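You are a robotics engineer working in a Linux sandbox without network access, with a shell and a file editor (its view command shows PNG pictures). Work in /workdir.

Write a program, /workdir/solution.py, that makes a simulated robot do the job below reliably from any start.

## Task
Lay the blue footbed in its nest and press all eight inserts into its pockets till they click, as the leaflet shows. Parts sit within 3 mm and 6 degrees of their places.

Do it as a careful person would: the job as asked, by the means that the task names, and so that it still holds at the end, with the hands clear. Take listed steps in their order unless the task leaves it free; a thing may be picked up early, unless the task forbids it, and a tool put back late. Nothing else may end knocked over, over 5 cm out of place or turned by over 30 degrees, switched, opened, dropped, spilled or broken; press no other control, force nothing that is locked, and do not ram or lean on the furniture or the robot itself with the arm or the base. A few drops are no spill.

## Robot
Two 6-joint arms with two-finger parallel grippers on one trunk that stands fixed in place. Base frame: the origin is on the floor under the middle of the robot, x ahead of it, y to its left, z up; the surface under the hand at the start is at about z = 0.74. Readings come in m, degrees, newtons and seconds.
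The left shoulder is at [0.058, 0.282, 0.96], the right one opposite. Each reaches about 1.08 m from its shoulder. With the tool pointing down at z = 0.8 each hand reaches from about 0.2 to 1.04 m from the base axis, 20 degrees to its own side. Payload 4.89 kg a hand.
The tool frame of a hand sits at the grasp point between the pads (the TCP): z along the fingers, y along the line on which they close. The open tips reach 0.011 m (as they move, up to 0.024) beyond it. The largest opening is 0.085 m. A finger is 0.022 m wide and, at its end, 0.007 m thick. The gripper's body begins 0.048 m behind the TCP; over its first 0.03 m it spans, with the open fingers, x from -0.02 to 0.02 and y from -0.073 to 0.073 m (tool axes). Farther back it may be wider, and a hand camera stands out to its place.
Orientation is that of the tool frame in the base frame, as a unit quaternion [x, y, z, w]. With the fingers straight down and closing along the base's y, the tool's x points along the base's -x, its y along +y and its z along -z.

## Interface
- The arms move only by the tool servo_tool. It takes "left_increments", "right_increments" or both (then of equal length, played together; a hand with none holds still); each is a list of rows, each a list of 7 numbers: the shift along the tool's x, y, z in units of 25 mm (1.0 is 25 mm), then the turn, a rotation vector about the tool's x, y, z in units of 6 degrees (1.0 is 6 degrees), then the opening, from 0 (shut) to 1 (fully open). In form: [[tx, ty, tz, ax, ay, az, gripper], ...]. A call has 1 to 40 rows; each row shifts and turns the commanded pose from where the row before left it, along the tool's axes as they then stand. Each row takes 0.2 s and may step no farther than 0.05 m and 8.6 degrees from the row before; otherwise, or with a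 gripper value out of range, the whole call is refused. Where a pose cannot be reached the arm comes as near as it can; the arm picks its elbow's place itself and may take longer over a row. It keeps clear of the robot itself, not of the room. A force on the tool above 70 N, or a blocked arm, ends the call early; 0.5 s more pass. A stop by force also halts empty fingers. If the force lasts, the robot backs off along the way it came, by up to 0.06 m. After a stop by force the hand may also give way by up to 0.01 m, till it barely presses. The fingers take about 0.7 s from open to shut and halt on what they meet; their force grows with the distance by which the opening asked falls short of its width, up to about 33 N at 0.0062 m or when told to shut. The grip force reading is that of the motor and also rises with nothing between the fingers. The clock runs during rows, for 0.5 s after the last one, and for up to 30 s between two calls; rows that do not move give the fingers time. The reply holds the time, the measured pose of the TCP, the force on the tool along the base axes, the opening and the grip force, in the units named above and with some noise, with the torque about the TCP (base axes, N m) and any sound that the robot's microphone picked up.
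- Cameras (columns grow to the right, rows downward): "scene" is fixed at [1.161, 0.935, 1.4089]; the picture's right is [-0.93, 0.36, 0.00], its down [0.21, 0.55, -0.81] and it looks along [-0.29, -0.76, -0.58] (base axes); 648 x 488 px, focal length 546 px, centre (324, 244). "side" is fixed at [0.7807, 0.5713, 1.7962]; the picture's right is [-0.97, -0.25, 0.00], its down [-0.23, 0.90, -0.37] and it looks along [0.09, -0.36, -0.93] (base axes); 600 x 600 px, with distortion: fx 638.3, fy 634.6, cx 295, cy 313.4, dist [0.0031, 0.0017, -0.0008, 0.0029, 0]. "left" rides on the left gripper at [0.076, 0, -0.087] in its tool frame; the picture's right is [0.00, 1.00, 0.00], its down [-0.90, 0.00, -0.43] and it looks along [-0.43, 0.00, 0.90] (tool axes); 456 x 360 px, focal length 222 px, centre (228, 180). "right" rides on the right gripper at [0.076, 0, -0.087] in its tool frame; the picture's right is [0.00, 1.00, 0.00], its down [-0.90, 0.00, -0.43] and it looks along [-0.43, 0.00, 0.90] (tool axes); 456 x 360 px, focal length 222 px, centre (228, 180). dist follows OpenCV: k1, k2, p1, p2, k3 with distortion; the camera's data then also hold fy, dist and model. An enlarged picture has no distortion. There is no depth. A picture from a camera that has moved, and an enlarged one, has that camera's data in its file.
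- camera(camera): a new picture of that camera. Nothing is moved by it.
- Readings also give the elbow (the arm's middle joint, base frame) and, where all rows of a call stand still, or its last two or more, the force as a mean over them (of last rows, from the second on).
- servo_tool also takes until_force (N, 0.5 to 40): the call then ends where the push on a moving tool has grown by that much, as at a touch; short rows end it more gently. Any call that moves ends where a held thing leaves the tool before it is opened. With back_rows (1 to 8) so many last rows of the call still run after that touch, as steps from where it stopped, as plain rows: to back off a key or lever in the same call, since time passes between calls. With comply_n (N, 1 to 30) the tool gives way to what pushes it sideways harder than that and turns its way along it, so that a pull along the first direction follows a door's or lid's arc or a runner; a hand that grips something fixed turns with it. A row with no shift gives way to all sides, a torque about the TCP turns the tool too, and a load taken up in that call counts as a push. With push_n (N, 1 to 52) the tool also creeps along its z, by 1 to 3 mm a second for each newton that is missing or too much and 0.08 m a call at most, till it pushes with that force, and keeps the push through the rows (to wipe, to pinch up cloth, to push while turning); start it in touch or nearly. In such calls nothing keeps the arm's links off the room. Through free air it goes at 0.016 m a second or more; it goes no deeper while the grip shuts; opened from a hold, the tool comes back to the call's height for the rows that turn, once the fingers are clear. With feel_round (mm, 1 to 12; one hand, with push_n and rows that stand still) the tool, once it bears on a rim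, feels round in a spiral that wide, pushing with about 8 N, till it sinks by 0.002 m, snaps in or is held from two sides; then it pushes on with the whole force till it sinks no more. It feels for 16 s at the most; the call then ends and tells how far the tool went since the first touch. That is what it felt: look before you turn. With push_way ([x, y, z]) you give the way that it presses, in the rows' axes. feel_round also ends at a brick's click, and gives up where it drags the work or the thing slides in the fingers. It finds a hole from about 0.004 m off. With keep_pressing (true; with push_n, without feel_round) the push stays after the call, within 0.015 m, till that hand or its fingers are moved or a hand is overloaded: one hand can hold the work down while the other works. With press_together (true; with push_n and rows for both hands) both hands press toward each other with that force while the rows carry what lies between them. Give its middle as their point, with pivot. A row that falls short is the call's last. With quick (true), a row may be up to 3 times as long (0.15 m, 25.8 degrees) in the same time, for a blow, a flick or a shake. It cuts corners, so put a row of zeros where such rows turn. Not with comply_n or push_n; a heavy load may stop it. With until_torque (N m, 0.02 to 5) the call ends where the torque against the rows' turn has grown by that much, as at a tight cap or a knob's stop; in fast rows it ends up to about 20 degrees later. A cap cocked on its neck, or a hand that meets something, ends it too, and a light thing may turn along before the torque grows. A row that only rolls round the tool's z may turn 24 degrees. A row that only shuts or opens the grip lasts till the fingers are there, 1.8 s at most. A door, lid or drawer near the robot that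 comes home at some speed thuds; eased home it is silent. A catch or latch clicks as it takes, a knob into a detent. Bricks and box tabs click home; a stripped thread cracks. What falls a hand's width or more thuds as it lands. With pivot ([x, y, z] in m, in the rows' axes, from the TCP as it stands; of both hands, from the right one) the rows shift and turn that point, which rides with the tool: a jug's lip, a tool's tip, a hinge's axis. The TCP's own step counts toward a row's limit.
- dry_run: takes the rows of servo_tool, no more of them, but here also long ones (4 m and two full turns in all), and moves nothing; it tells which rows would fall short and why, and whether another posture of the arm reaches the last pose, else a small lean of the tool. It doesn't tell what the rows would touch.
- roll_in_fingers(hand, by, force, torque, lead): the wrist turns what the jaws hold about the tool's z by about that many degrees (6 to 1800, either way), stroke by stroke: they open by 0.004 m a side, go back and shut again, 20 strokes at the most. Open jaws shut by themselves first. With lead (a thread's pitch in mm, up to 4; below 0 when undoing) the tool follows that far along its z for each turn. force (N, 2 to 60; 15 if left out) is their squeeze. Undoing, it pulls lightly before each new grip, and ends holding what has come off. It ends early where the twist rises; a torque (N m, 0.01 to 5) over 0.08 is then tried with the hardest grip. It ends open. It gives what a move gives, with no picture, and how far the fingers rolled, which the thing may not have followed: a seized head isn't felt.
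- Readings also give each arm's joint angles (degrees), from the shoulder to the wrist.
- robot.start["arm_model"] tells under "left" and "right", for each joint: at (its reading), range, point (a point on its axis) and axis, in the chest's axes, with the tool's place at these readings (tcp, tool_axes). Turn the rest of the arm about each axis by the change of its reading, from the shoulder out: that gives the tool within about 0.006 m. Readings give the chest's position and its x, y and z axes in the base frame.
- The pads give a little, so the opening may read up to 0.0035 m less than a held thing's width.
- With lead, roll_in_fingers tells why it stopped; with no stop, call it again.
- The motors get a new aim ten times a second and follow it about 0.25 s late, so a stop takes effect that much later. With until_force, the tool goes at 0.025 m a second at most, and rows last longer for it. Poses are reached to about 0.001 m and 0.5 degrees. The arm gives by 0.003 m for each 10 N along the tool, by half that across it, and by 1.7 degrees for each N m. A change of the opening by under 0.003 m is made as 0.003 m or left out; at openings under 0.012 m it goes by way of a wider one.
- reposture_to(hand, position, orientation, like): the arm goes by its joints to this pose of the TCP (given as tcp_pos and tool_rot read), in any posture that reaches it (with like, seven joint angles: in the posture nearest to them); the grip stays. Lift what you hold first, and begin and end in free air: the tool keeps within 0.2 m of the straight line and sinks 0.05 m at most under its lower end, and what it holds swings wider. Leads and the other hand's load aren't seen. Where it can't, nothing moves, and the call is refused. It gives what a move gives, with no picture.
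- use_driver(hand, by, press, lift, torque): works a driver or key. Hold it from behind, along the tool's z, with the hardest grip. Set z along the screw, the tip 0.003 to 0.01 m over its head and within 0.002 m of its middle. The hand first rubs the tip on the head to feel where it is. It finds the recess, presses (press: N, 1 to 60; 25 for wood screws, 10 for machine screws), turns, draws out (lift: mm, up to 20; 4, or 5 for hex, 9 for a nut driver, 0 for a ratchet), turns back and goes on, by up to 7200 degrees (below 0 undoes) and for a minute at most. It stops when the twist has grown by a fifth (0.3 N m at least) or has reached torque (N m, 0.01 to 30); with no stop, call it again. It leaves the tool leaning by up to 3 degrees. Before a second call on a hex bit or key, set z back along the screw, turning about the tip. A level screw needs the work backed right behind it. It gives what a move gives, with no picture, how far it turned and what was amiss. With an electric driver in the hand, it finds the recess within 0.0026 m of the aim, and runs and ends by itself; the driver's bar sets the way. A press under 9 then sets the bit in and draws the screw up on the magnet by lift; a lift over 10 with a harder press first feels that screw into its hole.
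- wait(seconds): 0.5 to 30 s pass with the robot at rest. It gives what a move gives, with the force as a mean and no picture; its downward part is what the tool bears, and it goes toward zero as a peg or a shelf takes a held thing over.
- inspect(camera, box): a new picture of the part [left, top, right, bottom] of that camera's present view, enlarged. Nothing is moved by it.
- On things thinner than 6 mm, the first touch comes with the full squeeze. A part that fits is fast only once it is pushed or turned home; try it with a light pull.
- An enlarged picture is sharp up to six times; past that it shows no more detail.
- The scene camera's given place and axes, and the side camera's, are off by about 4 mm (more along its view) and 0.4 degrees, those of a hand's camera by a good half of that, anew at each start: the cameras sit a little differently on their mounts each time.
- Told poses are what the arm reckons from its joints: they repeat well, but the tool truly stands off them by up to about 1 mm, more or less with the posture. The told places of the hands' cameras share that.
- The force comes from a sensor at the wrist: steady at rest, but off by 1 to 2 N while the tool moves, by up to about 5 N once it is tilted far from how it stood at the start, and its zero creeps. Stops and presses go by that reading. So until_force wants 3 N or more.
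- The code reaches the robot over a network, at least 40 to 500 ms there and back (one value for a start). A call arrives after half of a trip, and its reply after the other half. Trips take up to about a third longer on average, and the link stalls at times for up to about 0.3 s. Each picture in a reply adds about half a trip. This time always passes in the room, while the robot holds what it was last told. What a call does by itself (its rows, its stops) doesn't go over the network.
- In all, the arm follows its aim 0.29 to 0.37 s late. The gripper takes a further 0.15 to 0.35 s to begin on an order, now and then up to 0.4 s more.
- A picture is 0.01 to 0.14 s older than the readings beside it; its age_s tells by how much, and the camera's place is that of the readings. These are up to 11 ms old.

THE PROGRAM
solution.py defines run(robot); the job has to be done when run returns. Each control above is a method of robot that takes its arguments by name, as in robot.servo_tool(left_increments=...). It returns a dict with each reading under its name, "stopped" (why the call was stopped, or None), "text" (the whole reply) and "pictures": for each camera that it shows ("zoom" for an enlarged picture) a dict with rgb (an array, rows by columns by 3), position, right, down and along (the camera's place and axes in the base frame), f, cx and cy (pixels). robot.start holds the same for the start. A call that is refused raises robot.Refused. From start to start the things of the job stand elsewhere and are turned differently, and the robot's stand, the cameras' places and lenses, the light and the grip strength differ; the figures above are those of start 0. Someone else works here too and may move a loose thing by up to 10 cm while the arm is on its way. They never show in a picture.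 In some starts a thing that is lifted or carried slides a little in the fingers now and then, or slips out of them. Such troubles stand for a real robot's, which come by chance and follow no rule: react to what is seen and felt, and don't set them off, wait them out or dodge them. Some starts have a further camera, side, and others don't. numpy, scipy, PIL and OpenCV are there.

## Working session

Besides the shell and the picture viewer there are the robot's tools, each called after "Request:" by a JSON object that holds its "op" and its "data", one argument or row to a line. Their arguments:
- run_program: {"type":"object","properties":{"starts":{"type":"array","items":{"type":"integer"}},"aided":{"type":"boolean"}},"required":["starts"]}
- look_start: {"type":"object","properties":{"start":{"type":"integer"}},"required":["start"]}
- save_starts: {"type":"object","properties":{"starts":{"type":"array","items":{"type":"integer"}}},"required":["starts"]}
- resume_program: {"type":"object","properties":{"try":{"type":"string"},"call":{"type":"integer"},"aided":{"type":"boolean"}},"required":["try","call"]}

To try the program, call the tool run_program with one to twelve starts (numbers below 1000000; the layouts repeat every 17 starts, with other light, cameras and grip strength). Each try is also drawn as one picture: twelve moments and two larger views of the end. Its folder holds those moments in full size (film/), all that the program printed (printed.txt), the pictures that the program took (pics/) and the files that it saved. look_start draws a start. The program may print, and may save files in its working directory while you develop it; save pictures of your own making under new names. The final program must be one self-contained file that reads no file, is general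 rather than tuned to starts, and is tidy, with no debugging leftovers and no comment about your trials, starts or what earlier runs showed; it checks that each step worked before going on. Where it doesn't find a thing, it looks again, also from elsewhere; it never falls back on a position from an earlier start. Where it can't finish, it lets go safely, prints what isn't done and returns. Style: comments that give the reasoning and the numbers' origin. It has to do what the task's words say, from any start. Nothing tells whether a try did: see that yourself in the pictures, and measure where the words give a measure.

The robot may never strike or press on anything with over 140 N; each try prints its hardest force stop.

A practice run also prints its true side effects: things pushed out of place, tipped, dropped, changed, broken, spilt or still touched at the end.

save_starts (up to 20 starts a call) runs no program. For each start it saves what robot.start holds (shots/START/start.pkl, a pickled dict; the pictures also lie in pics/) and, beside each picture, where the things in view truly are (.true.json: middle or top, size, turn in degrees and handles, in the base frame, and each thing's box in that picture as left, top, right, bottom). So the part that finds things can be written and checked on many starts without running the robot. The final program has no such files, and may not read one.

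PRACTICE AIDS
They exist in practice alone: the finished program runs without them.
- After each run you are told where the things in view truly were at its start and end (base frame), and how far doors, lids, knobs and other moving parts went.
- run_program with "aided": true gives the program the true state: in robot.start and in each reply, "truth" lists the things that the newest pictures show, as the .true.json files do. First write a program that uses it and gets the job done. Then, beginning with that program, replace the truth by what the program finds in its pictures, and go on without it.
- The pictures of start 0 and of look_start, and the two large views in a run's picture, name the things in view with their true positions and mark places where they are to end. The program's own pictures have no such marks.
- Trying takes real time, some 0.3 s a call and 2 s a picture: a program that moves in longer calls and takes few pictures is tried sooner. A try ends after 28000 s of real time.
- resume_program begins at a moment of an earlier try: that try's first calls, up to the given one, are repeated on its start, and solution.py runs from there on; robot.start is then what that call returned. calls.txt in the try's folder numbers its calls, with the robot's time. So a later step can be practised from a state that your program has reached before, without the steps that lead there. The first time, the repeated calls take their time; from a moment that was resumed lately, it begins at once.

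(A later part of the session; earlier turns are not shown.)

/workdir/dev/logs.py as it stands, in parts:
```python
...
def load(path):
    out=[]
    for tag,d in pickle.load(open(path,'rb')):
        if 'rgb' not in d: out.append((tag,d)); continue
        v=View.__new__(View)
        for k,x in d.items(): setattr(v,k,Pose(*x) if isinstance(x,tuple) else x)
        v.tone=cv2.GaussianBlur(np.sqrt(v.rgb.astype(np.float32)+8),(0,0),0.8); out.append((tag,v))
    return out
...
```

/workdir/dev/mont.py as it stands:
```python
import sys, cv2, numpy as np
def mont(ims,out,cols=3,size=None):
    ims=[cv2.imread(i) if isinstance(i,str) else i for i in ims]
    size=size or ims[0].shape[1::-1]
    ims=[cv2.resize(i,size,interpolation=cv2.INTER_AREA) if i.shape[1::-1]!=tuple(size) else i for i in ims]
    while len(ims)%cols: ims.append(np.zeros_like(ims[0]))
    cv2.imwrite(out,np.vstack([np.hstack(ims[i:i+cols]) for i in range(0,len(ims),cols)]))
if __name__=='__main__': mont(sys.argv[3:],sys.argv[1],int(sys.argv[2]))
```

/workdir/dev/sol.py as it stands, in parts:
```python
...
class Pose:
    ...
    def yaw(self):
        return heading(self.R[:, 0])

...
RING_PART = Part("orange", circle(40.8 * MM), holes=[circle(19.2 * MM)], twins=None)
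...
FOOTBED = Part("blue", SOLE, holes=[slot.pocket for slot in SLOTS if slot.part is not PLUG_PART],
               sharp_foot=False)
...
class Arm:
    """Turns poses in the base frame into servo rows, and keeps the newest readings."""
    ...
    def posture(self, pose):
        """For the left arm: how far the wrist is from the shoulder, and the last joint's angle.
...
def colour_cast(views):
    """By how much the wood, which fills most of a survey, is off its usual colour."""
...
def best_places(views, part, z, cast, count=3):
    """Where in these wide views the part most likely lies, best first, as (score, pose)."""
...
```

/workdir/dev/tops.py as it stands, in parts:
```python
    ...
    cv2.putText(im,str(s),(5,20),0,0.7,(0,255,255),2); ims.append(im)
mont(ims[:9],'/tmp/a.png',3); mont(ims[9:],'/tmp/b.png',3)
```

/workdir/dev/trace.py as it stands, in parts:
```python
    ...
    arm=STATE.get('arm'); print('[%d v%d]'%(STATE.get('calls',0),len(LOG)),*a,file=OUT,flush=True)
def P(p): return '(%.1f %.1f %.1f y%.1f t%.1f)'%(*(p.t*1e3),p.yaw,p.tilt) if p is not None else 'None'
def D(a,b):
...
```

```bash
cd /workdir && sed -n '/first arch rib/,$p' runs/012_start12/trace.txt | cut -c1-170 | head -48; echo; sed -n 7,32p runs/012_start2/trace.txt | cut -c1-170
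```

```text
[121 v39] == press in the first arch rib t 274.0
[126 v42]  exact white (611.4 41.6 754.7 y125.0 t10.4) 0.81
[126 v42]  exact white (610.1 41.0 755.2 y124.9 t13.4) 0.58
[126 v42]  plan 12 ('cost 3.4 w 55.8 bite 4.5', 'take', '(608.9 43.0 770.4 y35.7 t10.4)', 'goal', '(948.5 201.9 768.4 y-139.7 t0.0)')
[130 v43]   feel 4 False d(0.53 -0.14 -0.38 | 0.1 0.2 0.0) F[-0.3, -0.9, 0.7] op 66.0 gf 0.1
[131 v43]   jaws 50.8 F[-0.1, -0.9, 0.9] op 54.9 gf 14.8 d(0.53 -0.04 -0.28 | 0.1 0.2 0.0)
[132 v43]  took d(0.90 -0.99 -0.80 | -0.4 0.5 -1.0) 0.69 F[0.0, -0.5, -0.4] op 54.9 gf 15.1
[134 v44]  in hand d(0.03 2.85 0.06 | -0.5 -4.1 0.6) [0.67 0.67 0.66 0.66 0.66 0.66 0.66 0.66] F[-0.2, -0.5, 0.9] op 54.9 gf 14.9
[134 v44]  bed d(0.83 -0.62 -0.38 | 0.0 -0.0 0.0) 0.93
[136 v44]   feel 3 True d(-1.20 1.70 4.11 | -1.1 -1.1 -0.2) F[0.2, 0.0, 0.6] op 55.9 gf 19.8
[137 v44]   astray d(-1.49 2.08 0.34 | -1.0 -1.2 -0.2)
[139 v45]  in hand d(-0.35 -0.68 0.05 | 0.3 1.0 -0.1) [0.69 0.73 0.72 0.76 0.75 0.74 0.7  0.71] F[0.3, 0.2, -0.2] op 55.9 gf 18.8
[139 v45]  bed d(0.53 -0.39 -0.29 | 0.0 -0.0 -0.0) 0.94
[141 v45]   feel 3 True d(-2.16 1.51 4.81 | -0.8 -1.0 -0.2) F[-0.3, -0.6, 1.8] op 55.9 gf 19.1
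[142 v45]   astray d(-2.54 1.01 -0.02 | -0.8 -1.1 -0.2)
[144 v46]  in hand d(0.14 0.92 0.06 | 1.2 -1.4 0.7) [0.75 0.73 0.74 0.72 0.74 0.71 0.71 0.72] F[0.1, -0.5, 0.1] op 55.9 gf 19.7
[144 v46]  bed d(0.75 -0.38 -0.30 | 0.0 -0.0 0.0) 0.94
[146 v46]   feel 3 False d(-1.61 1.93 9.76 | -2.2 -0.3 -0.8) F[-0.1, -0.7, 0.7] op 55.9 gf 19.1
[147 v46]   jaws 60.8 F[-0.1, -0.8, 0.5] op 61.1 gf 0.0 d(-1.61 2.03 9.76 | -2.2 -0.3 -0.8)
[149 v47] !! SETBACK <run_path>.Setback: it isn't where it was let go
[150 v47] == press in the first arch rib t 326.7
[155 v50]  exact white (936.0 216.0 758.6 y39.9 t9.6) 0.48
[155 v50]  exact white (949.2 197.3 766.9 y42.8 t23.3) 0.68
[155 v50]  plan 240 None
[155 v50] !! SETBACK <run_path>.Setback: there is no way to turn it over
[156 v50] == press in the first arch rib t 345.5
[161 v53]  exact white (937.0 216.3 756.4 y39.5 t8.9) 0.53
[161 v53]  exact white (949.8 198.1 766.9 y42.6 t25.1) 0.68
[161 v53]  plan 240 None
[161 v53] !! SETBACK <run_path>.Setback: there is no way to turn it over
[162 v53] == press in the first arch rib t 365.0
[167 v56]  exact white (937.1 216.1 755.7 y40.0 t8.4) 0.62
[167 v56]  exact white (959.3 200.0 738.2 y42.4 t10.3) 0.66
[174 v60]  exact white (687.4 107.8 748.1 y43.4 t0.5) 0.83
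[174 v60]  exact white (686.4 109.1 749.2 y43.1 t7.8) 0.57
[174 v60]  plan 12 ('cost 7.7 w 55.8 bite 4.5', 'take', '(687.8 107.6 764.3 y133.3 t11.8)', 'goal', '(948.5 201.9 768.4 y-139.7 t0.0)')
[178 v61]   feel 4 False d(-0.07 -0.08 -0.15 | -0.1 -0.2 -0.3) F[0.0, -0.3, 0.5] op 66.0 gf 0.1
[179 v61]   jaws 50.8 F[0.2, -0.2, 0.9] op 54.3 gf 14.5 d(-0.07 -0.08 -0.15 | -0.2 -0.1 -0.3)
[180 v61]  took d(0.32 -0.01 -0.59 | -0.2 -0.3 0.0) 0.91 F[0.7, -0.4, 0.1] op 54.3 gf 14.9
[182 v62]  in hand d(-0.88 0.20 -0.23 | 0.2 3.8 0.0) [0.79 0.76 0.8  0.8  0.8  0.8  0.83 0.81] F[0.1, -0.8, 0.5] op 54.3 gf 14.7
[182 v62]  bed d(0.00 -0.40 -0.26 | -0.0 0.0 -0.0) 0.88
[184 v62]   feel 3 True d(-0.07 -0.16 12.84 | -0.2 0.1 -0.1) F[0.5, -0.2, -0.2] op 54.9 gf 14.5
[186 v63]  in hand d(-0.24 1.63 0.03 | -0.8 -4.2 1.3) [0.76 0.77 0.77 0.76 0.78 0.77 0.77 0.76] F[0.3, -0.4, -0.3] op 54.9 gf 14.7
[186 v63]  bed d(0.73 -1.64 -0.36 | 0.0 0.0 0.4) 0.90
[188 v63]   feel 3 True d(-0.09 -0.11 11.55 | 0.1 -0.1 0.1) F[0.7, -1.1, 0.4] op 54.9 gf 14.4
[190 v64]  in hand d(-1.15 0.89 -0.29 | 1.2 11.7 0.5) [0.62 0.62 0.37 0.36 0.56 0.5  0.59 0.59] F[0.1, -1.3, 0.4] op 54.9 gf 14.8
[190 v64]  bed d(0.81 -1.98 -0.19 | 0.0 0.1 0.4) 0.87
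[192 v64]   feel 3 True d(-0.55 -0.01 9.59 | 0.1 0.2 0.1) F[0.8, -0.3, 1.4] op 54.9 gf 14.5

[23 v10]   astray d(2.30 0.00 0.60 | 0.0 0.1 -0.2)
[25 v11]  room {'leaflet': ['(1037.6 49.5 743.8 y-134.5 t62.0)'], 'board': ['(731.3 -36.5 747.6 y45.0 t0.0)']} 292
[25 v11] == lay the footbed in its nest t 59.0
[29 v13]  exact blue (1107.5 362.8 764.6 y-53.7 t0.1) 0.84
[29 v13]  plan 30 ('cost 10.7 w 18.4 bite 3.7', 'take', '(1037.9 470.8 785.8 y-143.6 t20.0)', 'goal', '(860.0 440.0 748.6 y-68.7 t0.0)')
[33 v14]   feel 4 False d(0.10 -0.22 0.39 | -0.1 -0.2 -0.4) F[-1.3, -0.1, 0.3] op 33.6 gf 0.1
[34 v14]   jaws 0.0 F[-1.2, -0.3, 0.6] op 16.0 gf 38.6 d(0.20 -0.22 0.59 | -0.2 -0.2 0.2)
[35 v14]  took d(-0.43 0.23 0.26 | -0.0 0.0 0.0) 0.93 F[-0.9, -0.2, -0.7] op 12.8 gf 39.2
[38 v14]   feel 3 True d(0.59 -0.19 1.00 | -0.3 -0.2 0.2) F[-0.8, -0.3, 1.0] op 12.8 gf 38.8
[39 v14]   jaws 25.9 F[-1.0, -0.2, 0.6] op 25.6 gf 0.0 d(0.69 -0.09 -0.03 | -0.3 -0.2 0.2)
[40 v14] == lay the footbed in its nest t 112.1
[41 v14]   astray d(0.69 1.23 0.40 | -0.3 -0.3 0.1)
[44 v16]  exact blue (858.9 439.8 748.6 y-69.5 t0.1) 0.84
[48 v17]   feel 4 False d(0.18 -0.28 0.41 | 0.0 0.1 0.3) F[-0.3, 0.2, -0.1] op 85.2 gf 0.1
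[49 v17]   jaws 62.6 F[1.4, -0.7, 4.5] op 65.2 gf 5.8 d(0.18 -0.88 2.41 | -0.0 0.0 -0.2)
[50 v17]  took d(-0.53 0.07 0.04 | -0.0 0.0 -0.0) 0.89 F[-0.4, -0.2, -1.0] op 64.8 gf 4.6
[52 v18]  in hand d(0.65 0.48 0.14 | -0.0 -0.6 -0.4) [0.59 0.76 0.84 0.73 0.55 0.45 0.47 0.35] F[-0.1, 0.3, -0.3] op 64.8 gf 3.8
[54 v18]   feel 3 True d(0.53 -0.26 6.54 | 0.2 -0.1 0.3) F[0.0, -0.3, 0.6] op 64.8 gf 4.8
[55 v18]   jaws 84.6 F[-0.2, -0.4, 0.3] op 84.4 gf 0.0 d(0.53 -0.26 0.12 | 0.2 -0.1 0.3)
[56 v18] == lay the footbed in its nest t 149.6
[60 v20]  exact blue (892.1 222.5 767.8 y166.3 t3.6) 0.83
[64 v21]   feel 4 False d(-0.07 -0.67 0.01 | -0.2 0.1 0.1) F[-0.3, -0.1, 0.1] op 84.4 gf 0.1
[65 v21]   jaws 62.6 F[-0.9, 0.1, 2.8] op 64.4 gf 5.6 d(0.03 -0.67 1.91 | -0.2 0.1 0.1)
[66 v21]  took d(0.55 -0.07 -0.21 | 0.1 -0.4 -0.1) 0.89 F[0.0, -0.1, -1.0] op 64.4 gf 4.7
[68 v22]  in hand d(-0.43 0.50 1.03 | -0.1 -0.3 -0.2) [0.62 0.82 0.85 0.67 0.55 0.44 0.47 0.42] F[-0.3, 0.0, -0.5] op 64.4 gf 4.8
[70 v22]   feel 3 True d(-0.05 0.40 6.32 | -0.0 0.2 0.0) F[-0.1, 0.1, 0.8] op 64.4 gf 4.5
```

```bash
cd /workdir && cat > dev/lv.py <<'E'
from logs import *
from mont import mont
import glob
def views(run,start): return [v for t,v in load(glob.glob(f'/workdir/runs/{run:03d}_start{start}/log.pkl')[0])]
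def bgr(v,g=1.3): return np.clip(v.rgb[...,::-1]*g,0,255).astype('uint8')
def P(p): return '(%.1f %.1f %.1f y%.1f t%.1f)'%(*(p.t*1e3),p.yaw,p.tilt)
if __name__=='__main__':
    V=views(int(sys.argv[1]),int(sys.argv[2])); idx=[int(a)-1 for a in sys.argv[3:]]
    ims=[]
    for i in idx:
        im=bgr(V[i]).copy(); cv2.putText(im,'v%d'%(i+1),(4,16),0,.5,(0,255,255),1); ims.append(im)
    mont(ims,'/tmp/a.png',min(3,len(ims)),(456,360))
E
cd dev; python3 lv.py 12 12 41 43 44 45 46 47; sed -n 140,150p ../runs/012_start12/calls.txt; python3 - <<'E'
from lv import *
V=views(12,12); s=pickle.load(open('/workdir/shots/12/start.pkl','rb'))
class R: start=s
arm=Arm(R,'left')
for i in (43,44,45,46): print(P(V[i].tool),arm.posture(V[i].tool))
E
```

```text
140 313.7 s servo_tool
141 315.8 s servo_tool
142 317.3 s servo_tool
143 318.7 s servo_tool
144 318.8 s inspect
145 320.1 s servo_tool
146 322.4 s servo_tool
147 323.8 s servo_tool
148 325.2 s servo_tool
149 325.4 s inspect
150 326.7 s servo_tool
(949.0 202.3 803.4 y130.3 t0.2) (np.float64(0.8095057927017743), np.float64(-44.40483788386773))
(944.6 201.5 804.2 y130.7 t2.4) (np.float64(0.8154038777871151), np.float64(-43.51422633019756))
(944.9 201.7 803.9 y130.7 t2.6) (np.float64(0.8165211947487765), np.float64(-43.47475229607614))
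(944.7 202.4 812.1 y130.7 t2.5) (np.float64(0.8165914981127474), np.float64(-43.52915126001517))
```

View /tmp/a.png

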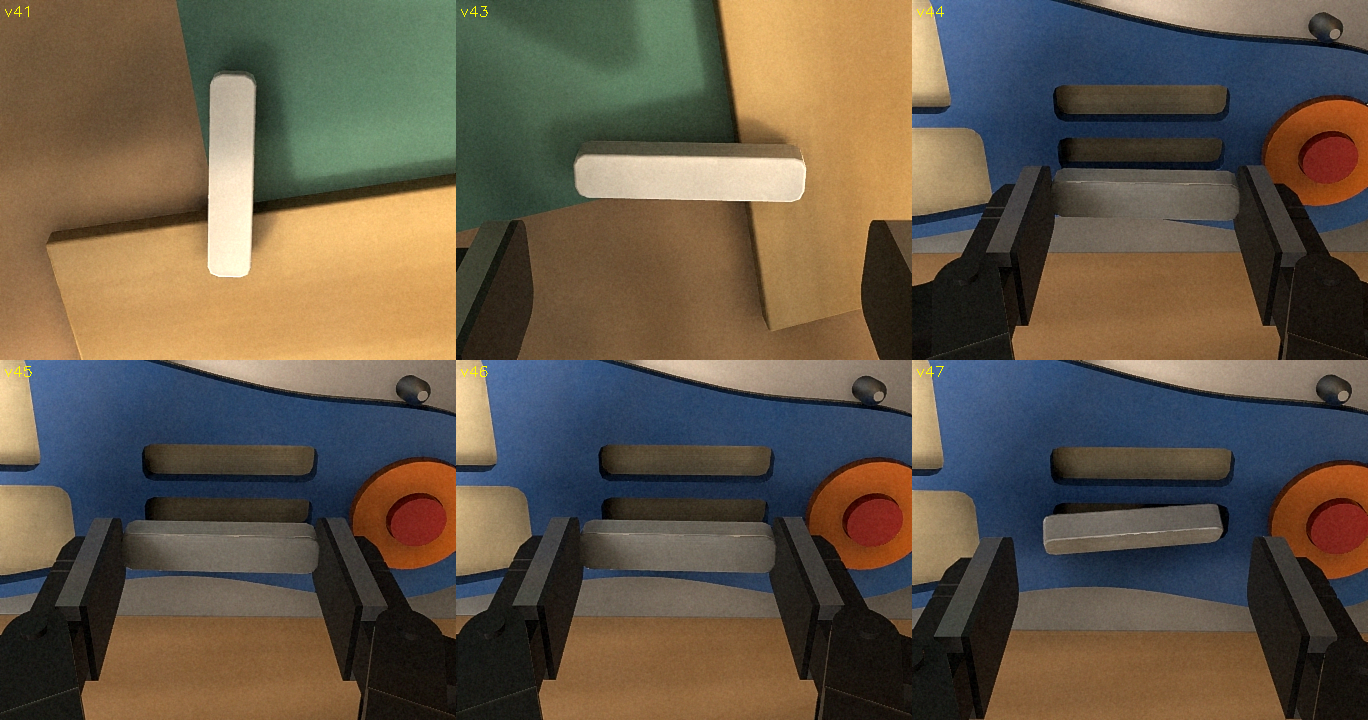

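```bash
cd /workdir/dev && python3 - <<'E'
from lv import *
V=views(12,1); cast=colour_cast(V[8:11]); print('cast',cast)
for name,idx in (('survey',[8,9,10]),('w',[20]),('w',[21]),('w',[22]),('s2',[28,29,30])):
    print(name,idx,[(round(s,2),p.t[:2]) for s,p in best_places([V[i] for i in idx],RING_PART,.753,cast,4)[:4]])
W=views(12,8); cast=colour_cast(W[8:11]); print('cast',cast)
for i in range(14,24): print(i+1,P(W[i].tool),[(round(s,2),p.t[:2],p.yaw.round()) for s,p in best_places([W[i]],FOOTBED,.76,cast,2)[:2]])
U=views(12,3)
mont([bgr(v) for v in (V[8],V[9],V[20],W[16],W[17],W[22],U[1],U[2],U[3])],'/tmp/a.png',3)
E
grep -A22 "heel ring" ../runs/012_start8/trace.txt | grep "feel\|jaws\|pocket" | head -12 | cut -c1-150
```

```text
cast [ 0.   -0.03]
survey [8, 9, 10] [(1.53, array([0.65, 0.1 ])), (1.18, array([0.65, 0.1 ])), (0.64, array([1.17, 0.02])), (0.64, array([1.05, 0.58]))]
w [20] [(1.04, array([0.65, 0.1 ])), (0.38, array([0.64, 0.11])), (0.28, array([0.68, 0.04])), (0.28, array([0.6 , 0.13]))]
w [21] [(1.15, array([0.65, 0.1 ])), (0.61, array([0.69, 0.33])), (0.59, array([0.72, 0.36])), (0.48, array([0.75, 0.33]))]
w [22] [(1.5, array([0.65, 0.1 ])), (0.79, array([0.85, 0.21])), (0.6, array([0.97, 0.07])), (0.6, array([0.69, 0.33]))]
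s2 [28, 29, 30] [(1.63, array([0.65, 0.1 ])), (0.94, array([0.65, 0.1 ])), (0.83, array([0.85, 0.21])), (0.69, array([0.85, 0.21]))]
cast [ 0.   -0.06]
15 (862.0 415.9 904.9 y158.8 t0.2) [(1.23, array([0.89, 0.41]), np.float64(-60.0)), (0.36, array([0.85, 0.5 ]), np.float64(120.0))]
16 (862.4 382.3 916.7 y-145.3 t0.2) [(1.32, array([0.9, 0.4]), np.float64(-60.0)), (0.38, array([0.96, 0.27]), np.float64(116.0))]
17 (889.7 429.5 791.4 y112.6 t0.5) [(0.3, array([0.91, 0.35]), np.float64(-64.0)), (0.27, array([0.8 , 0.38]), np.float64(-140.0))]
18 (863.7 417.7 904.6 y158.6 t0.1) [(1.04, array([0.91, 0.34]), np.float64(-64.0)), (0.38, array([0.88, 0.42]), np.float64(120.0))]
19 (1036.4 404.2 892.7 y156.9 t20.2) [(0.51, array([0.92, 0.35]), np.float64(-64.0)), (0.33, array([0.98, 0.22]), np.float64(116.0))]
20 (619.3 119.5 1079.7 y180.0 t7.8) [(0.28, array([ 0.62, -0.06]), np.float64(52.0)), (0.26, array([0.76, 0.19]), np.float64(-84.0))]
21 (799.4 49.7 1059.5 y179.9 t0.0) [(1.29, array([0.91, 0.33]), np.float64(-64.0)), (0.38, array([0.87, 0.43]), np.float64(116.0))]
22 (879.7 380.5 1060.6 y179.9 t10.2) [(1.32, array([0.91, 0.34]), np.float64(-64.0)), (0.37, array([0.86, 0.45]), np.float64(120.0))]
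23 (876.8 361.7 915.9 y154.8 t0.4) [(1.29, array([0.91, 0.34]), np.float64(-64.0)), (0.36, array([0.98, 0.21]), np.float64(116.0))]
24 (875.9 324.3 915.7 y-149.1 t0.0) [(1.36, array([0.91, 0.34]), np.float64(-64.0)), (0.38, array([0.98, 0.21]), np.float64(116.0))]
[96 v35]   feel 4 False d(0.28 -0.47 0.15 | 0.1 0.2 -0.0) F[0.2, 0.2, 0.5] op 51.2 gf 0.0
[97 v35]   jaws 35.8 F[0.1, -0.1, 0.6] op 37.1 gf 7.7 d(0.28 -0.47 0.25 | 0.1 0.2 -0.0)
[102 v36]   feel 3 True d(-0.66 0.24 3.22 | 0.1 -0.1 0.1) F[0.3, 0.1, 1.2] op 38.7 gf 15.8
[106 v37]   feel 3 True d(-1.12 0.69 3.48 | 0.3 -0.2 0.0) F[0.7, 0.4, 1.5] op 38.7 gf 16.4
[110 v38]   feel 3 False d(-0.62 0.29 0.77 | 0.0 0.1 0.0) F[0.4, 0.2, 0.2] op 38.7 gf 15.7
[111 v38]   jaws 45.8 F[0.4, 0.3, 0.3] op 46.1 gf 0.1 d(-0.62 0.29 0.87 | 0.0 0.1 0.0)
[113 v39]  pocket True d(-0.29 -0.07 1.44 | 0.6 -0.1 90.0)
[116 v39]   feel 18 True d(0.49 0.74 30.00 | -0.1 0.1 -0.2) F[0.1, 0.3, 1.6] op 24.0 gf 0.1
```

View /tmp/a.png

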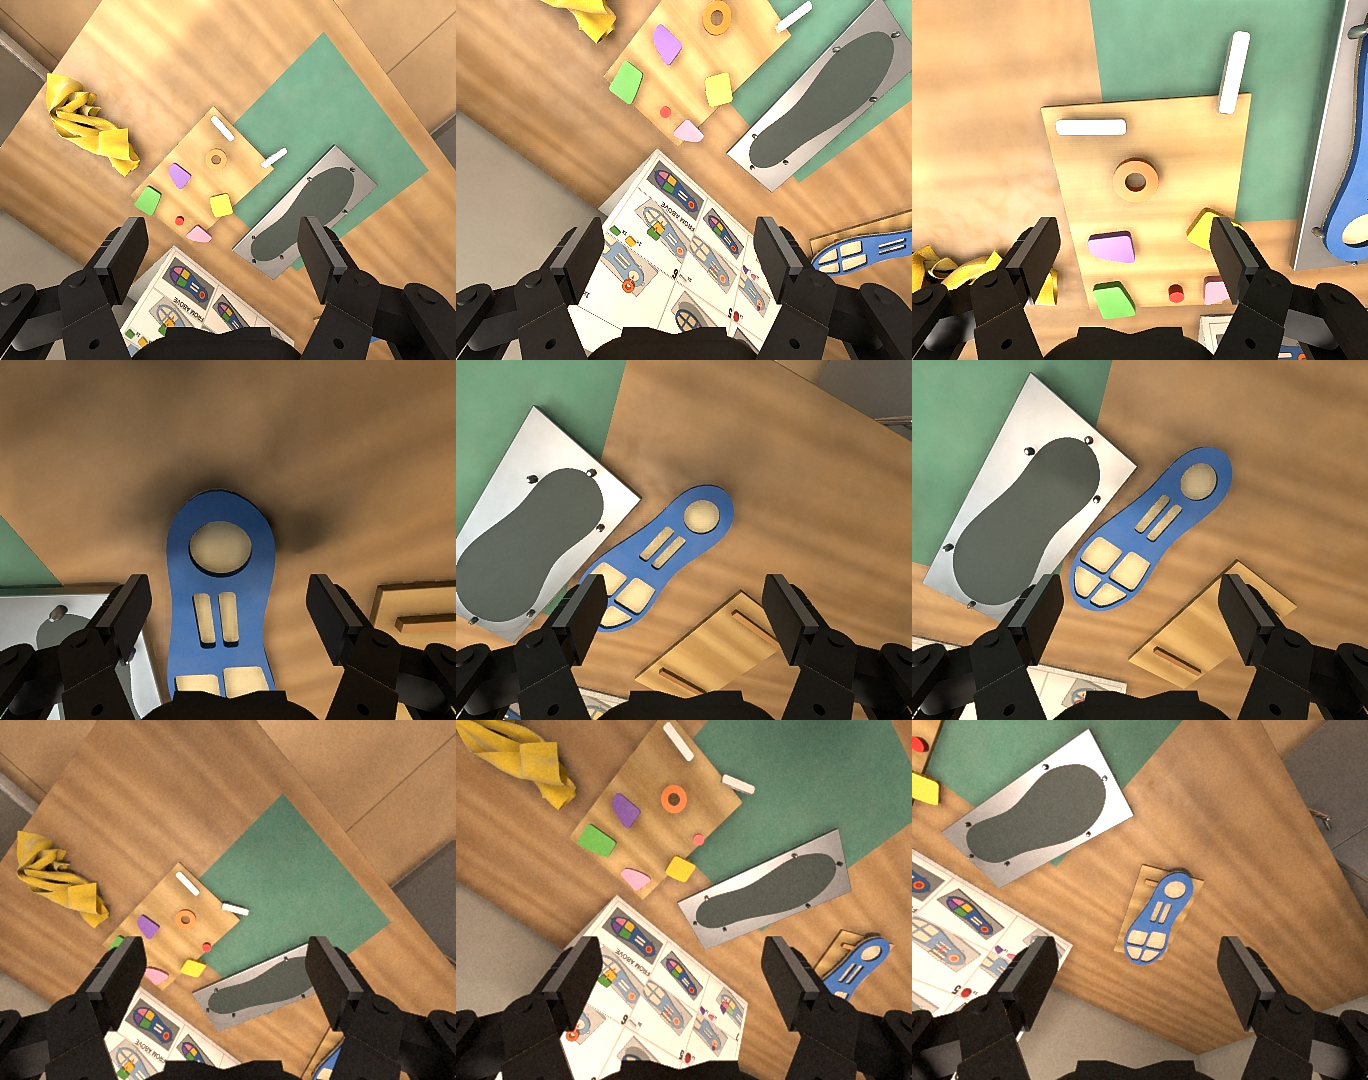

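```bash
cd /workdir && wc -l src/*.py && cat src/00_head.py src/10_geometry.py src/20_parts.py
```

```text
    9 src/00_head.py
  130 src/10_geometry.py
  107 src/20_parts.py
  115 src/30_arm.py
  197 src/40_vision.py
  184 src/50_search.py
  184 src/60_plan.py
  150 src/70_hand.py
  389 src/80_job.py
 1465 total
"""Lay the blue footbed in its nest and press the eight inserts into its pockets."""
import collections
import functools
import itertools

import cv2
import numpy as np
from scipy.optimize import least_squares
from scipy.spatial.transform import Rotation

# ---------------------------------------------------------------------------------- geometry
MM = 0.001
UP = np.array([0.0, 0.0, 1.0])


def turn(vector):
    """Rotation matrix of a rotation vector in degrees."""
    return Rotation.from_rotvec(np.radians(vector)).as_matrix()


def turn_vector(matrix):
    """Rotation vector, in degrees, of a rotation matrix."""
    return np.degrees(Rotation.from_matrix(matrix).as_rotvec())


def heading(vector):
    return np.degrees(np.arctan2(vector[1], vector[0]))


def direction(degrees):
    return np.array([np.cos(np.radians(degrees)), np.sin(np.radians(degrees)), 0.0])


def wrap(degrees):
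    return (degrees + 180) % 360 - 180


def lift(points, z=0.0):
    """Plane points as points in space."""
    return np.column_stack([points, np.full(len(points), z)])


class Pose:
    """A rigid placement; `@` chains it with another one or carries points along."""

    def __init__(self, t=(0, 0, 0), R=np.eye(3)):
        self.t, self.R = np.array(t, float), np.array(R, float)

    @classmethod
    def flat(cls, t, yaw):
        return cls(t, turn(yaw * UP))

    def __matmul__(self, other):
        if isinstance(other, Pose):
            return Pose(self @ other.t, self.R @ other.R)
        return np.asarray(other) @ self.R.T + self.t

    def inverse(self):
        return Pose(-self.t @ self.R, self.R.T)

    def shifted(self, shift):
        return Pose(self.t + shift, self.R)

    def raised(self, height):
        return self.shifted(height * UP)

    def at_height(self, z):
        return self.raised(z - self.t[2])

    def offset_from(self, other):
        """Shift (m) and turn (degrees), in base axes, that lead from `other` to this pose."""
        return self.t - other.t, turn_vector(self.R @ other.R.T)

    def toward(self, other, share):
        shift, spin = other.offset_from(self)
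        return Pose(self.t + share * shift, turn(share * spin) @ self.R)

    @property
    def yaw(self):
        return heading(self.R[:, 0])

    @property
    def tilt(self):
        """Degrees by which the z axis is off the vertical, whether it points up or down."""
        return np.degrees(np.arccos(min(1.0, abs(self.R[2, 2]))))


def resample(polygon, step):
    """Evenly spaced points round a closed polygon, counter-clockwise."""
    if cv2.contourArea(np.float32(polygon), True) < 0:
        polygon = polygon[::-1]
    closed = np.vstack([polygon, polygon[:1]])
    way = np.r_[0, np.cumsum(np.linalg.norm(np.diff(closed, axis=0), axis=1))]
    at = np.linspace(0, way[-1], int(round(way[-1] / step)), endpoint=False)
    return np.column_stack([np.interp(at, way, closed[:, i]) for i in (0, 1)])


def outward(outline):
    """Outward normals of a counter-clockwise outline."""
    along = np.roll(outline, -1, 0) - np.roll(outline, 1, 0)
    along /= np.linalg.norm(along, axis=1, keepdims=True)
    return np.column_stack([along[:, 1], -along[:, 0]])


def traced(text, step=MM):
    """An outline from corner points written as "x,y x,y ..." in millimetres."""
    return resample(MM * np.array([pair.split(",") for pair in text.split()], float), step)


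def circle(diameter):
    angles = np.linspace(0, 2 * np.pi, 96, endpoint=False)
    return diameter / 2 * np.column_stack([np.cos(angles), np.sin(angles)])


def rectangle(length, width, step=MM):
    return resample(np.array([[-1, -1], [1, -1], [1, 1], [-1, 1]]) * [length / 2, width / 2], step)


class Edges:
    """Points on the edges of a top face (z = 0), with normals that point away from the face.

    Points below it mark the foot of the side wall.
    """

    def __init__(self, points, normals):
        self.points, self.normals = points, normals

    @classmethod
    def of(cls, outline, holes=(), foot=None):
        loops = [(outline, 1, 0.0)] + [(hole, -1, 0.0) for hole in holes]
        if foot:
            loops.append((outline, 1, -foot))
        return cls(np.vstack([lift(loop, z) for loop, _, z in loops]),
                   np.vstack([lift(sign * outward(loop)) for loop, sign, _ in loops]))

    def squashed(self, middle, axis, scale):
        """The edges of a soft part that is pressed together along the axis."""
        shrink = (1 - scale) * np.outer((self.points - middle) @ axis, axis * [1, 1, 0])
        return Edges(self.points - shrink, self.normals)


# ------------------------------------------------------------------------------------- parts
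# Outlines were traced in enlarged hand-camera pictures. A thing's frame has its origin in the
# middle of its top face, z up and x toward the toe.
SOLE = traced("""
    137.5,1.5 137.2,5.5 136.2,11.5 134.5,17.2 132.8,20.9 130.8,24.3 128.4,27.5 125.7,30.5
    121.0,34.3 116.0,37.6 110.7,40.3 103.3,43.5 97.7,45.5 90.0,47.9 86.1,48.8 76.3,50.6
    72.3,50.9 60.3,50.4 52.3,49.4 44.4,48.0 15.0,41.9 1.2,39.3 -8.8,38.1 -18.8,37.4 -28.8,37.6
    -38.8,38.7 -50.7,40.6 -72.4,44.6 -82.3,46.0 -88.3,46.4 -96.3,46.5 -102.3,45.6 -106.2,44.8
    -110.1,43.7 -115.6,41.3 -119.1,39.3 -122.3,37.0 -126.8,33.0 -130.7,28.4 -132.9,25.0
    -134.8,21.5 -136.8,15.8 -137.1,13.8 -137.5,9.7 -137.4,7.7 -137.0,5.7 -135.3,-0.1 -132.5,-5.4
    -128.9,-10.2 -124.6,-14.4 -119.8,-18.0 -114.5,-20.8 -108.9,-23.0 -101.2,-25.0 -93.3,-26.3
    -65.3,-28.4 -57.3,-29.3 -51.3,-30.2 -33.7,-34.0 3.2,-43.7 18.8,-47.2 26.7,-48.7 34.7,-49.8
    40.6,-50.4 48.6,-50.9 54.6,-50.9 60.6,-50.7 70.6,-49.8 74.6,-49.2 84.3,-46.8 90.0,-45.0
    101.3,-40.8 104.8,-38.9 113.3,-33.5 119.8,-28.7 125.7,-23.4 129.6,-18.8 133.0,-13.8
    134.8,-10.2 136.7,-4.5 137.1,-2.5""", 2 * MM)
RIB = traced("""
    -27.9,2.4 -27.9,-2.4 -27.6,-3.7 -26.9,-4.9 -25.7,-5.7 -24.4,-5.95 24.4,-5.95 25.7,-5.7
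    26.9,-4.9 27.6,-3.7 27.9,-2.4 27.9,2.4 27.6,3.7 26.9,4.9 25.7,5.7 24.4,5.95 -24.4,5.95
    -25.7,5.7 -26.9,4.9 -27.6,3.7""")
GREEN = traced("""
    26.0,18.6 24.9,19.9 24.2,20.3 23.4,20.7 22.6,20.9 21.8,20.9 18.5,20.8 16.1,20.6 5.6,19.2
    1.6,18.5 -21.4,13.1 -23.9,12.6 -24.6,12.4 -25.3,11.9 -25.9,11.4 -26.3,10.7 -26.6,9.9
    -26.8,8.3 -26.9,6.6 -26.9,-14.5 -26.7,-16.2 -26.4,-17.8 -26.1,-18.5 -25.6,-19.2 -25.0,-19.7
    -24.4,-20.2 -23.6,-20.5 -22.9,-20.7 -21.2,-20.9 21.9,-20.9 23.5,-20.5 24.2,-20.2 24.8,-19.7
    25.9,-18.5 26.2,-17.9 26.7,-16.3 26.9,-14.7 26.9,16.3 26.7,17.1""")
YELLOW = traced("""
    -21.5,18.4 -22.0,17.7 -22.4,17.0 -22.6,16.2 -22.9,14.7 -22.9,-11.9 -22.7,-13.5 -22.3,-15.1
    -22.0,-15.9 -21.5,-16.6 -20.9,-17.1 -18.6,-18.1 -17.0,-18.6 -11.4,-19.3 -5.8,-19.7 6.3,-20.1
    18.4,-19.2 20.0,-18.7 20.7,-18.3 21.9,-17.2 22.3,-16.5 22.5,-15.7 22.9,-13.3 22.9,14.1
    22.7,15.7 22.3,17.2 21.9,17.9 20.8,19.0 20.1,19.4 19.4,19.7 17.8,20.0 17.0,20.1 -17.0,20.1
    -18.6,19.9 -19.4,19.8 -20.2,19.4 -20.9,19.0""")
PURPLE = traced("""
    -21.4,16.6 -21.8,15.9 -22.0,15.1 -22.2,13.5 -22.2,-12.9 -22.0,-14.5 -21.8,-15.3 -21.4,-16.0
    -20.3,-17.2 -19.6,-17.7 -18.8,-18.0 -18.0,-18.2 -16.4,-18.4 16.5,-18.4 18.1,-18.3 19.7,-17.8
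    20.4,-17.4 21.4,-16.2 22.0,-14.7 22.3,-13.1 22.3,-3.2 21.9,-1.7 21.3,-0.2 20.9,0.5 20.4,1.1
    14.2,6.6 12.8,7.4 7.0,10.6 -12.2,17.7 -13.8,18.0 -17.9,18.4 -18.7,18.4 -19.5,18.2 -20.2,17.7""")
PINK = traced("""
    -21.7,-16.5 -20.7,-17.8 -20.2,-18.4 -19.6,-18.8 -18.8,-19.1 -18.0,-19.2 -16.4,-19.0
    -14.1,-18.4 -4.2,-14.6 0.9,-12.1 4.3,-10.0 13.7,-3.6 19.1,1.2 20.7,3.0 21.1,3.7 22.2,5.9
    22.4,6.7 22.4,7.5 21.9,14.8 21.6,16.4 21.2,17.1 20.8,17.7 20.1,18.2 19.4,18.6 18.6,18.8
    17.0,19.1 -16.2,19.2 -17.9,19.0 -18.7,18.9 -20.2,18.2 -20.8,17.7 -21.8,16.4 -22.1,15.7
    -22.3,14.9 -22.4,13.3 -22.4,-13.4 -22.2,-15.0""")


class Part:
    """A prism: the outline of its top face and its thickness.

    `twins` are the turns about z, in degrees, that leave it the same; None if it is round.
    """

    def __init__(self, colour, outline, thick=9 * MM, holes=(), twins=(0,), sharp_foot=True):
        self.colour, self.outline, self.thick, self.twins = colour, outline, thick, twins
        self.holes = holes
        self.edges = Edges.of(outline, holes)
        self.edges_and_foot = Edges.of(outline, holes, thick * sharp_foot)
        self.radius = np.linalg.norm(outline, axis=1).max()
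        self.corners = np.vstack([lift(outline[::2]), lift(outline[::2], -thick)])


class Slot:
    """An insert and the place of its middle in the footbed (mm)."""

    def __init__(self, name, part, x, y):
        self.name, self.part = name, part
        self.place = Pose([x * MM, y * MM, part.thick - POCKET_DEPTH])
        self.pocket = part.outline + PLAY * outward(part.outline) + self.place.t[:2]


POCKET_DEPTH = 6 * MM   # the blue layer; it lies on a 3 mm base
PLAY = 0.6 * MM         # between an insert and its pocket, on each side
RING_PART = Part("orange", circle(40.8 * MM), holes=[circle(19.2 * MM)], twins=None)
PLUG_PART = Part("red", circle(18 * MM), thick=12 * MM, twins=None, sharp_foot=False)
RIB_PART = Part("white", RIB, twins=(0, 180))
RIB_ON_SIDE = Part("white", rectangle(55 * MM, 9 * MM), thick=11.9 * MM, twins=(0, 180))
YELLOW_PART, GREEN_PART = Part("yellow", YELLOW), Part("green", GREEN)
PINK_PART, PURPLE_PART = Part("pink", PINK), Part("purple", PURPLE)
SLOTS = [  # in the order of the leaflet
    Slot("heel ring", RING_PART, -98.1, 10.3),
    Slot("heel plug", PLUG_PART, -98.1, 10.3),
    Slot("first arch rib", RIB_PART, -36.1, 11.7),
    Slot("second arch rib", RIB_PART, -36.1, -7.4),
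    Slot("yellow ball cushion", YELLOW_PART, 49.0, -24.2),
    Slot("green ball cushion", GREEN_PART, 44.9, 23.2),
    Slot("pink toe cushion", PINK_PART, 101.5, -20.5),
    Slot("purple toe cushion", PURPLE_PART, 101.4, 23.4),
]
FOOTBED = Part("blue", SOLE, holes=[slot.pocket for slot in SLOTS if slot.part is not PLUG_PART],
               sharp_foot=False)
BOARD = Part("not blue", rectangle(0.17, 0.25, 4 * MM), thick=8 * MM, twins=(0, 180))
# The board under the footbed lies at a slant to it; this covers it either way.
FOOTBED_BOARD = Part("not blue", rectangle(0.30, 0.20, 4 * MM), thick=16 * MM)

# The nest is a plate with a dark sole printed on it and six pins round that.
NEST_PLATE = Part("not blue", rectangle(0.307, 0.128, 2 * MM), thick=12 * MM)
NEST_MARK = Part("not blue", SOLE - 0.3 * MM * outward(SOLE))
MARK_PLACE = Pose([0, 0, 0.6 * MM])     # the print stands a little over what the fingers feel
BED_PLACE = Pose([0, 0, FOOTBED.thick])
PIN = Part("not blue", circle(8 * MM), thick=11 * MM)
PIN_PLACES = [Pose([x * MM, y * MM, PIN.thick])
              for x, y in ((-142, 9), (142, 2.5), (-95, -31), (-98, 51), (72, -55), (74, 55))]

# The leaflet is an A3 sheet that leans back by 28 degrees, on a stand. Its frame lies in the
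# sheet, in the middle of the lower edge, with y up the sheet.
LEAFLET = Part("white", rectangle(0.42, 0.297, 4 * MM) + [0, 0.297 / 2], thick=0.1)
LEAFLET_LEAN = Pose(R=turn([90 - 28, 0, 0]))
```

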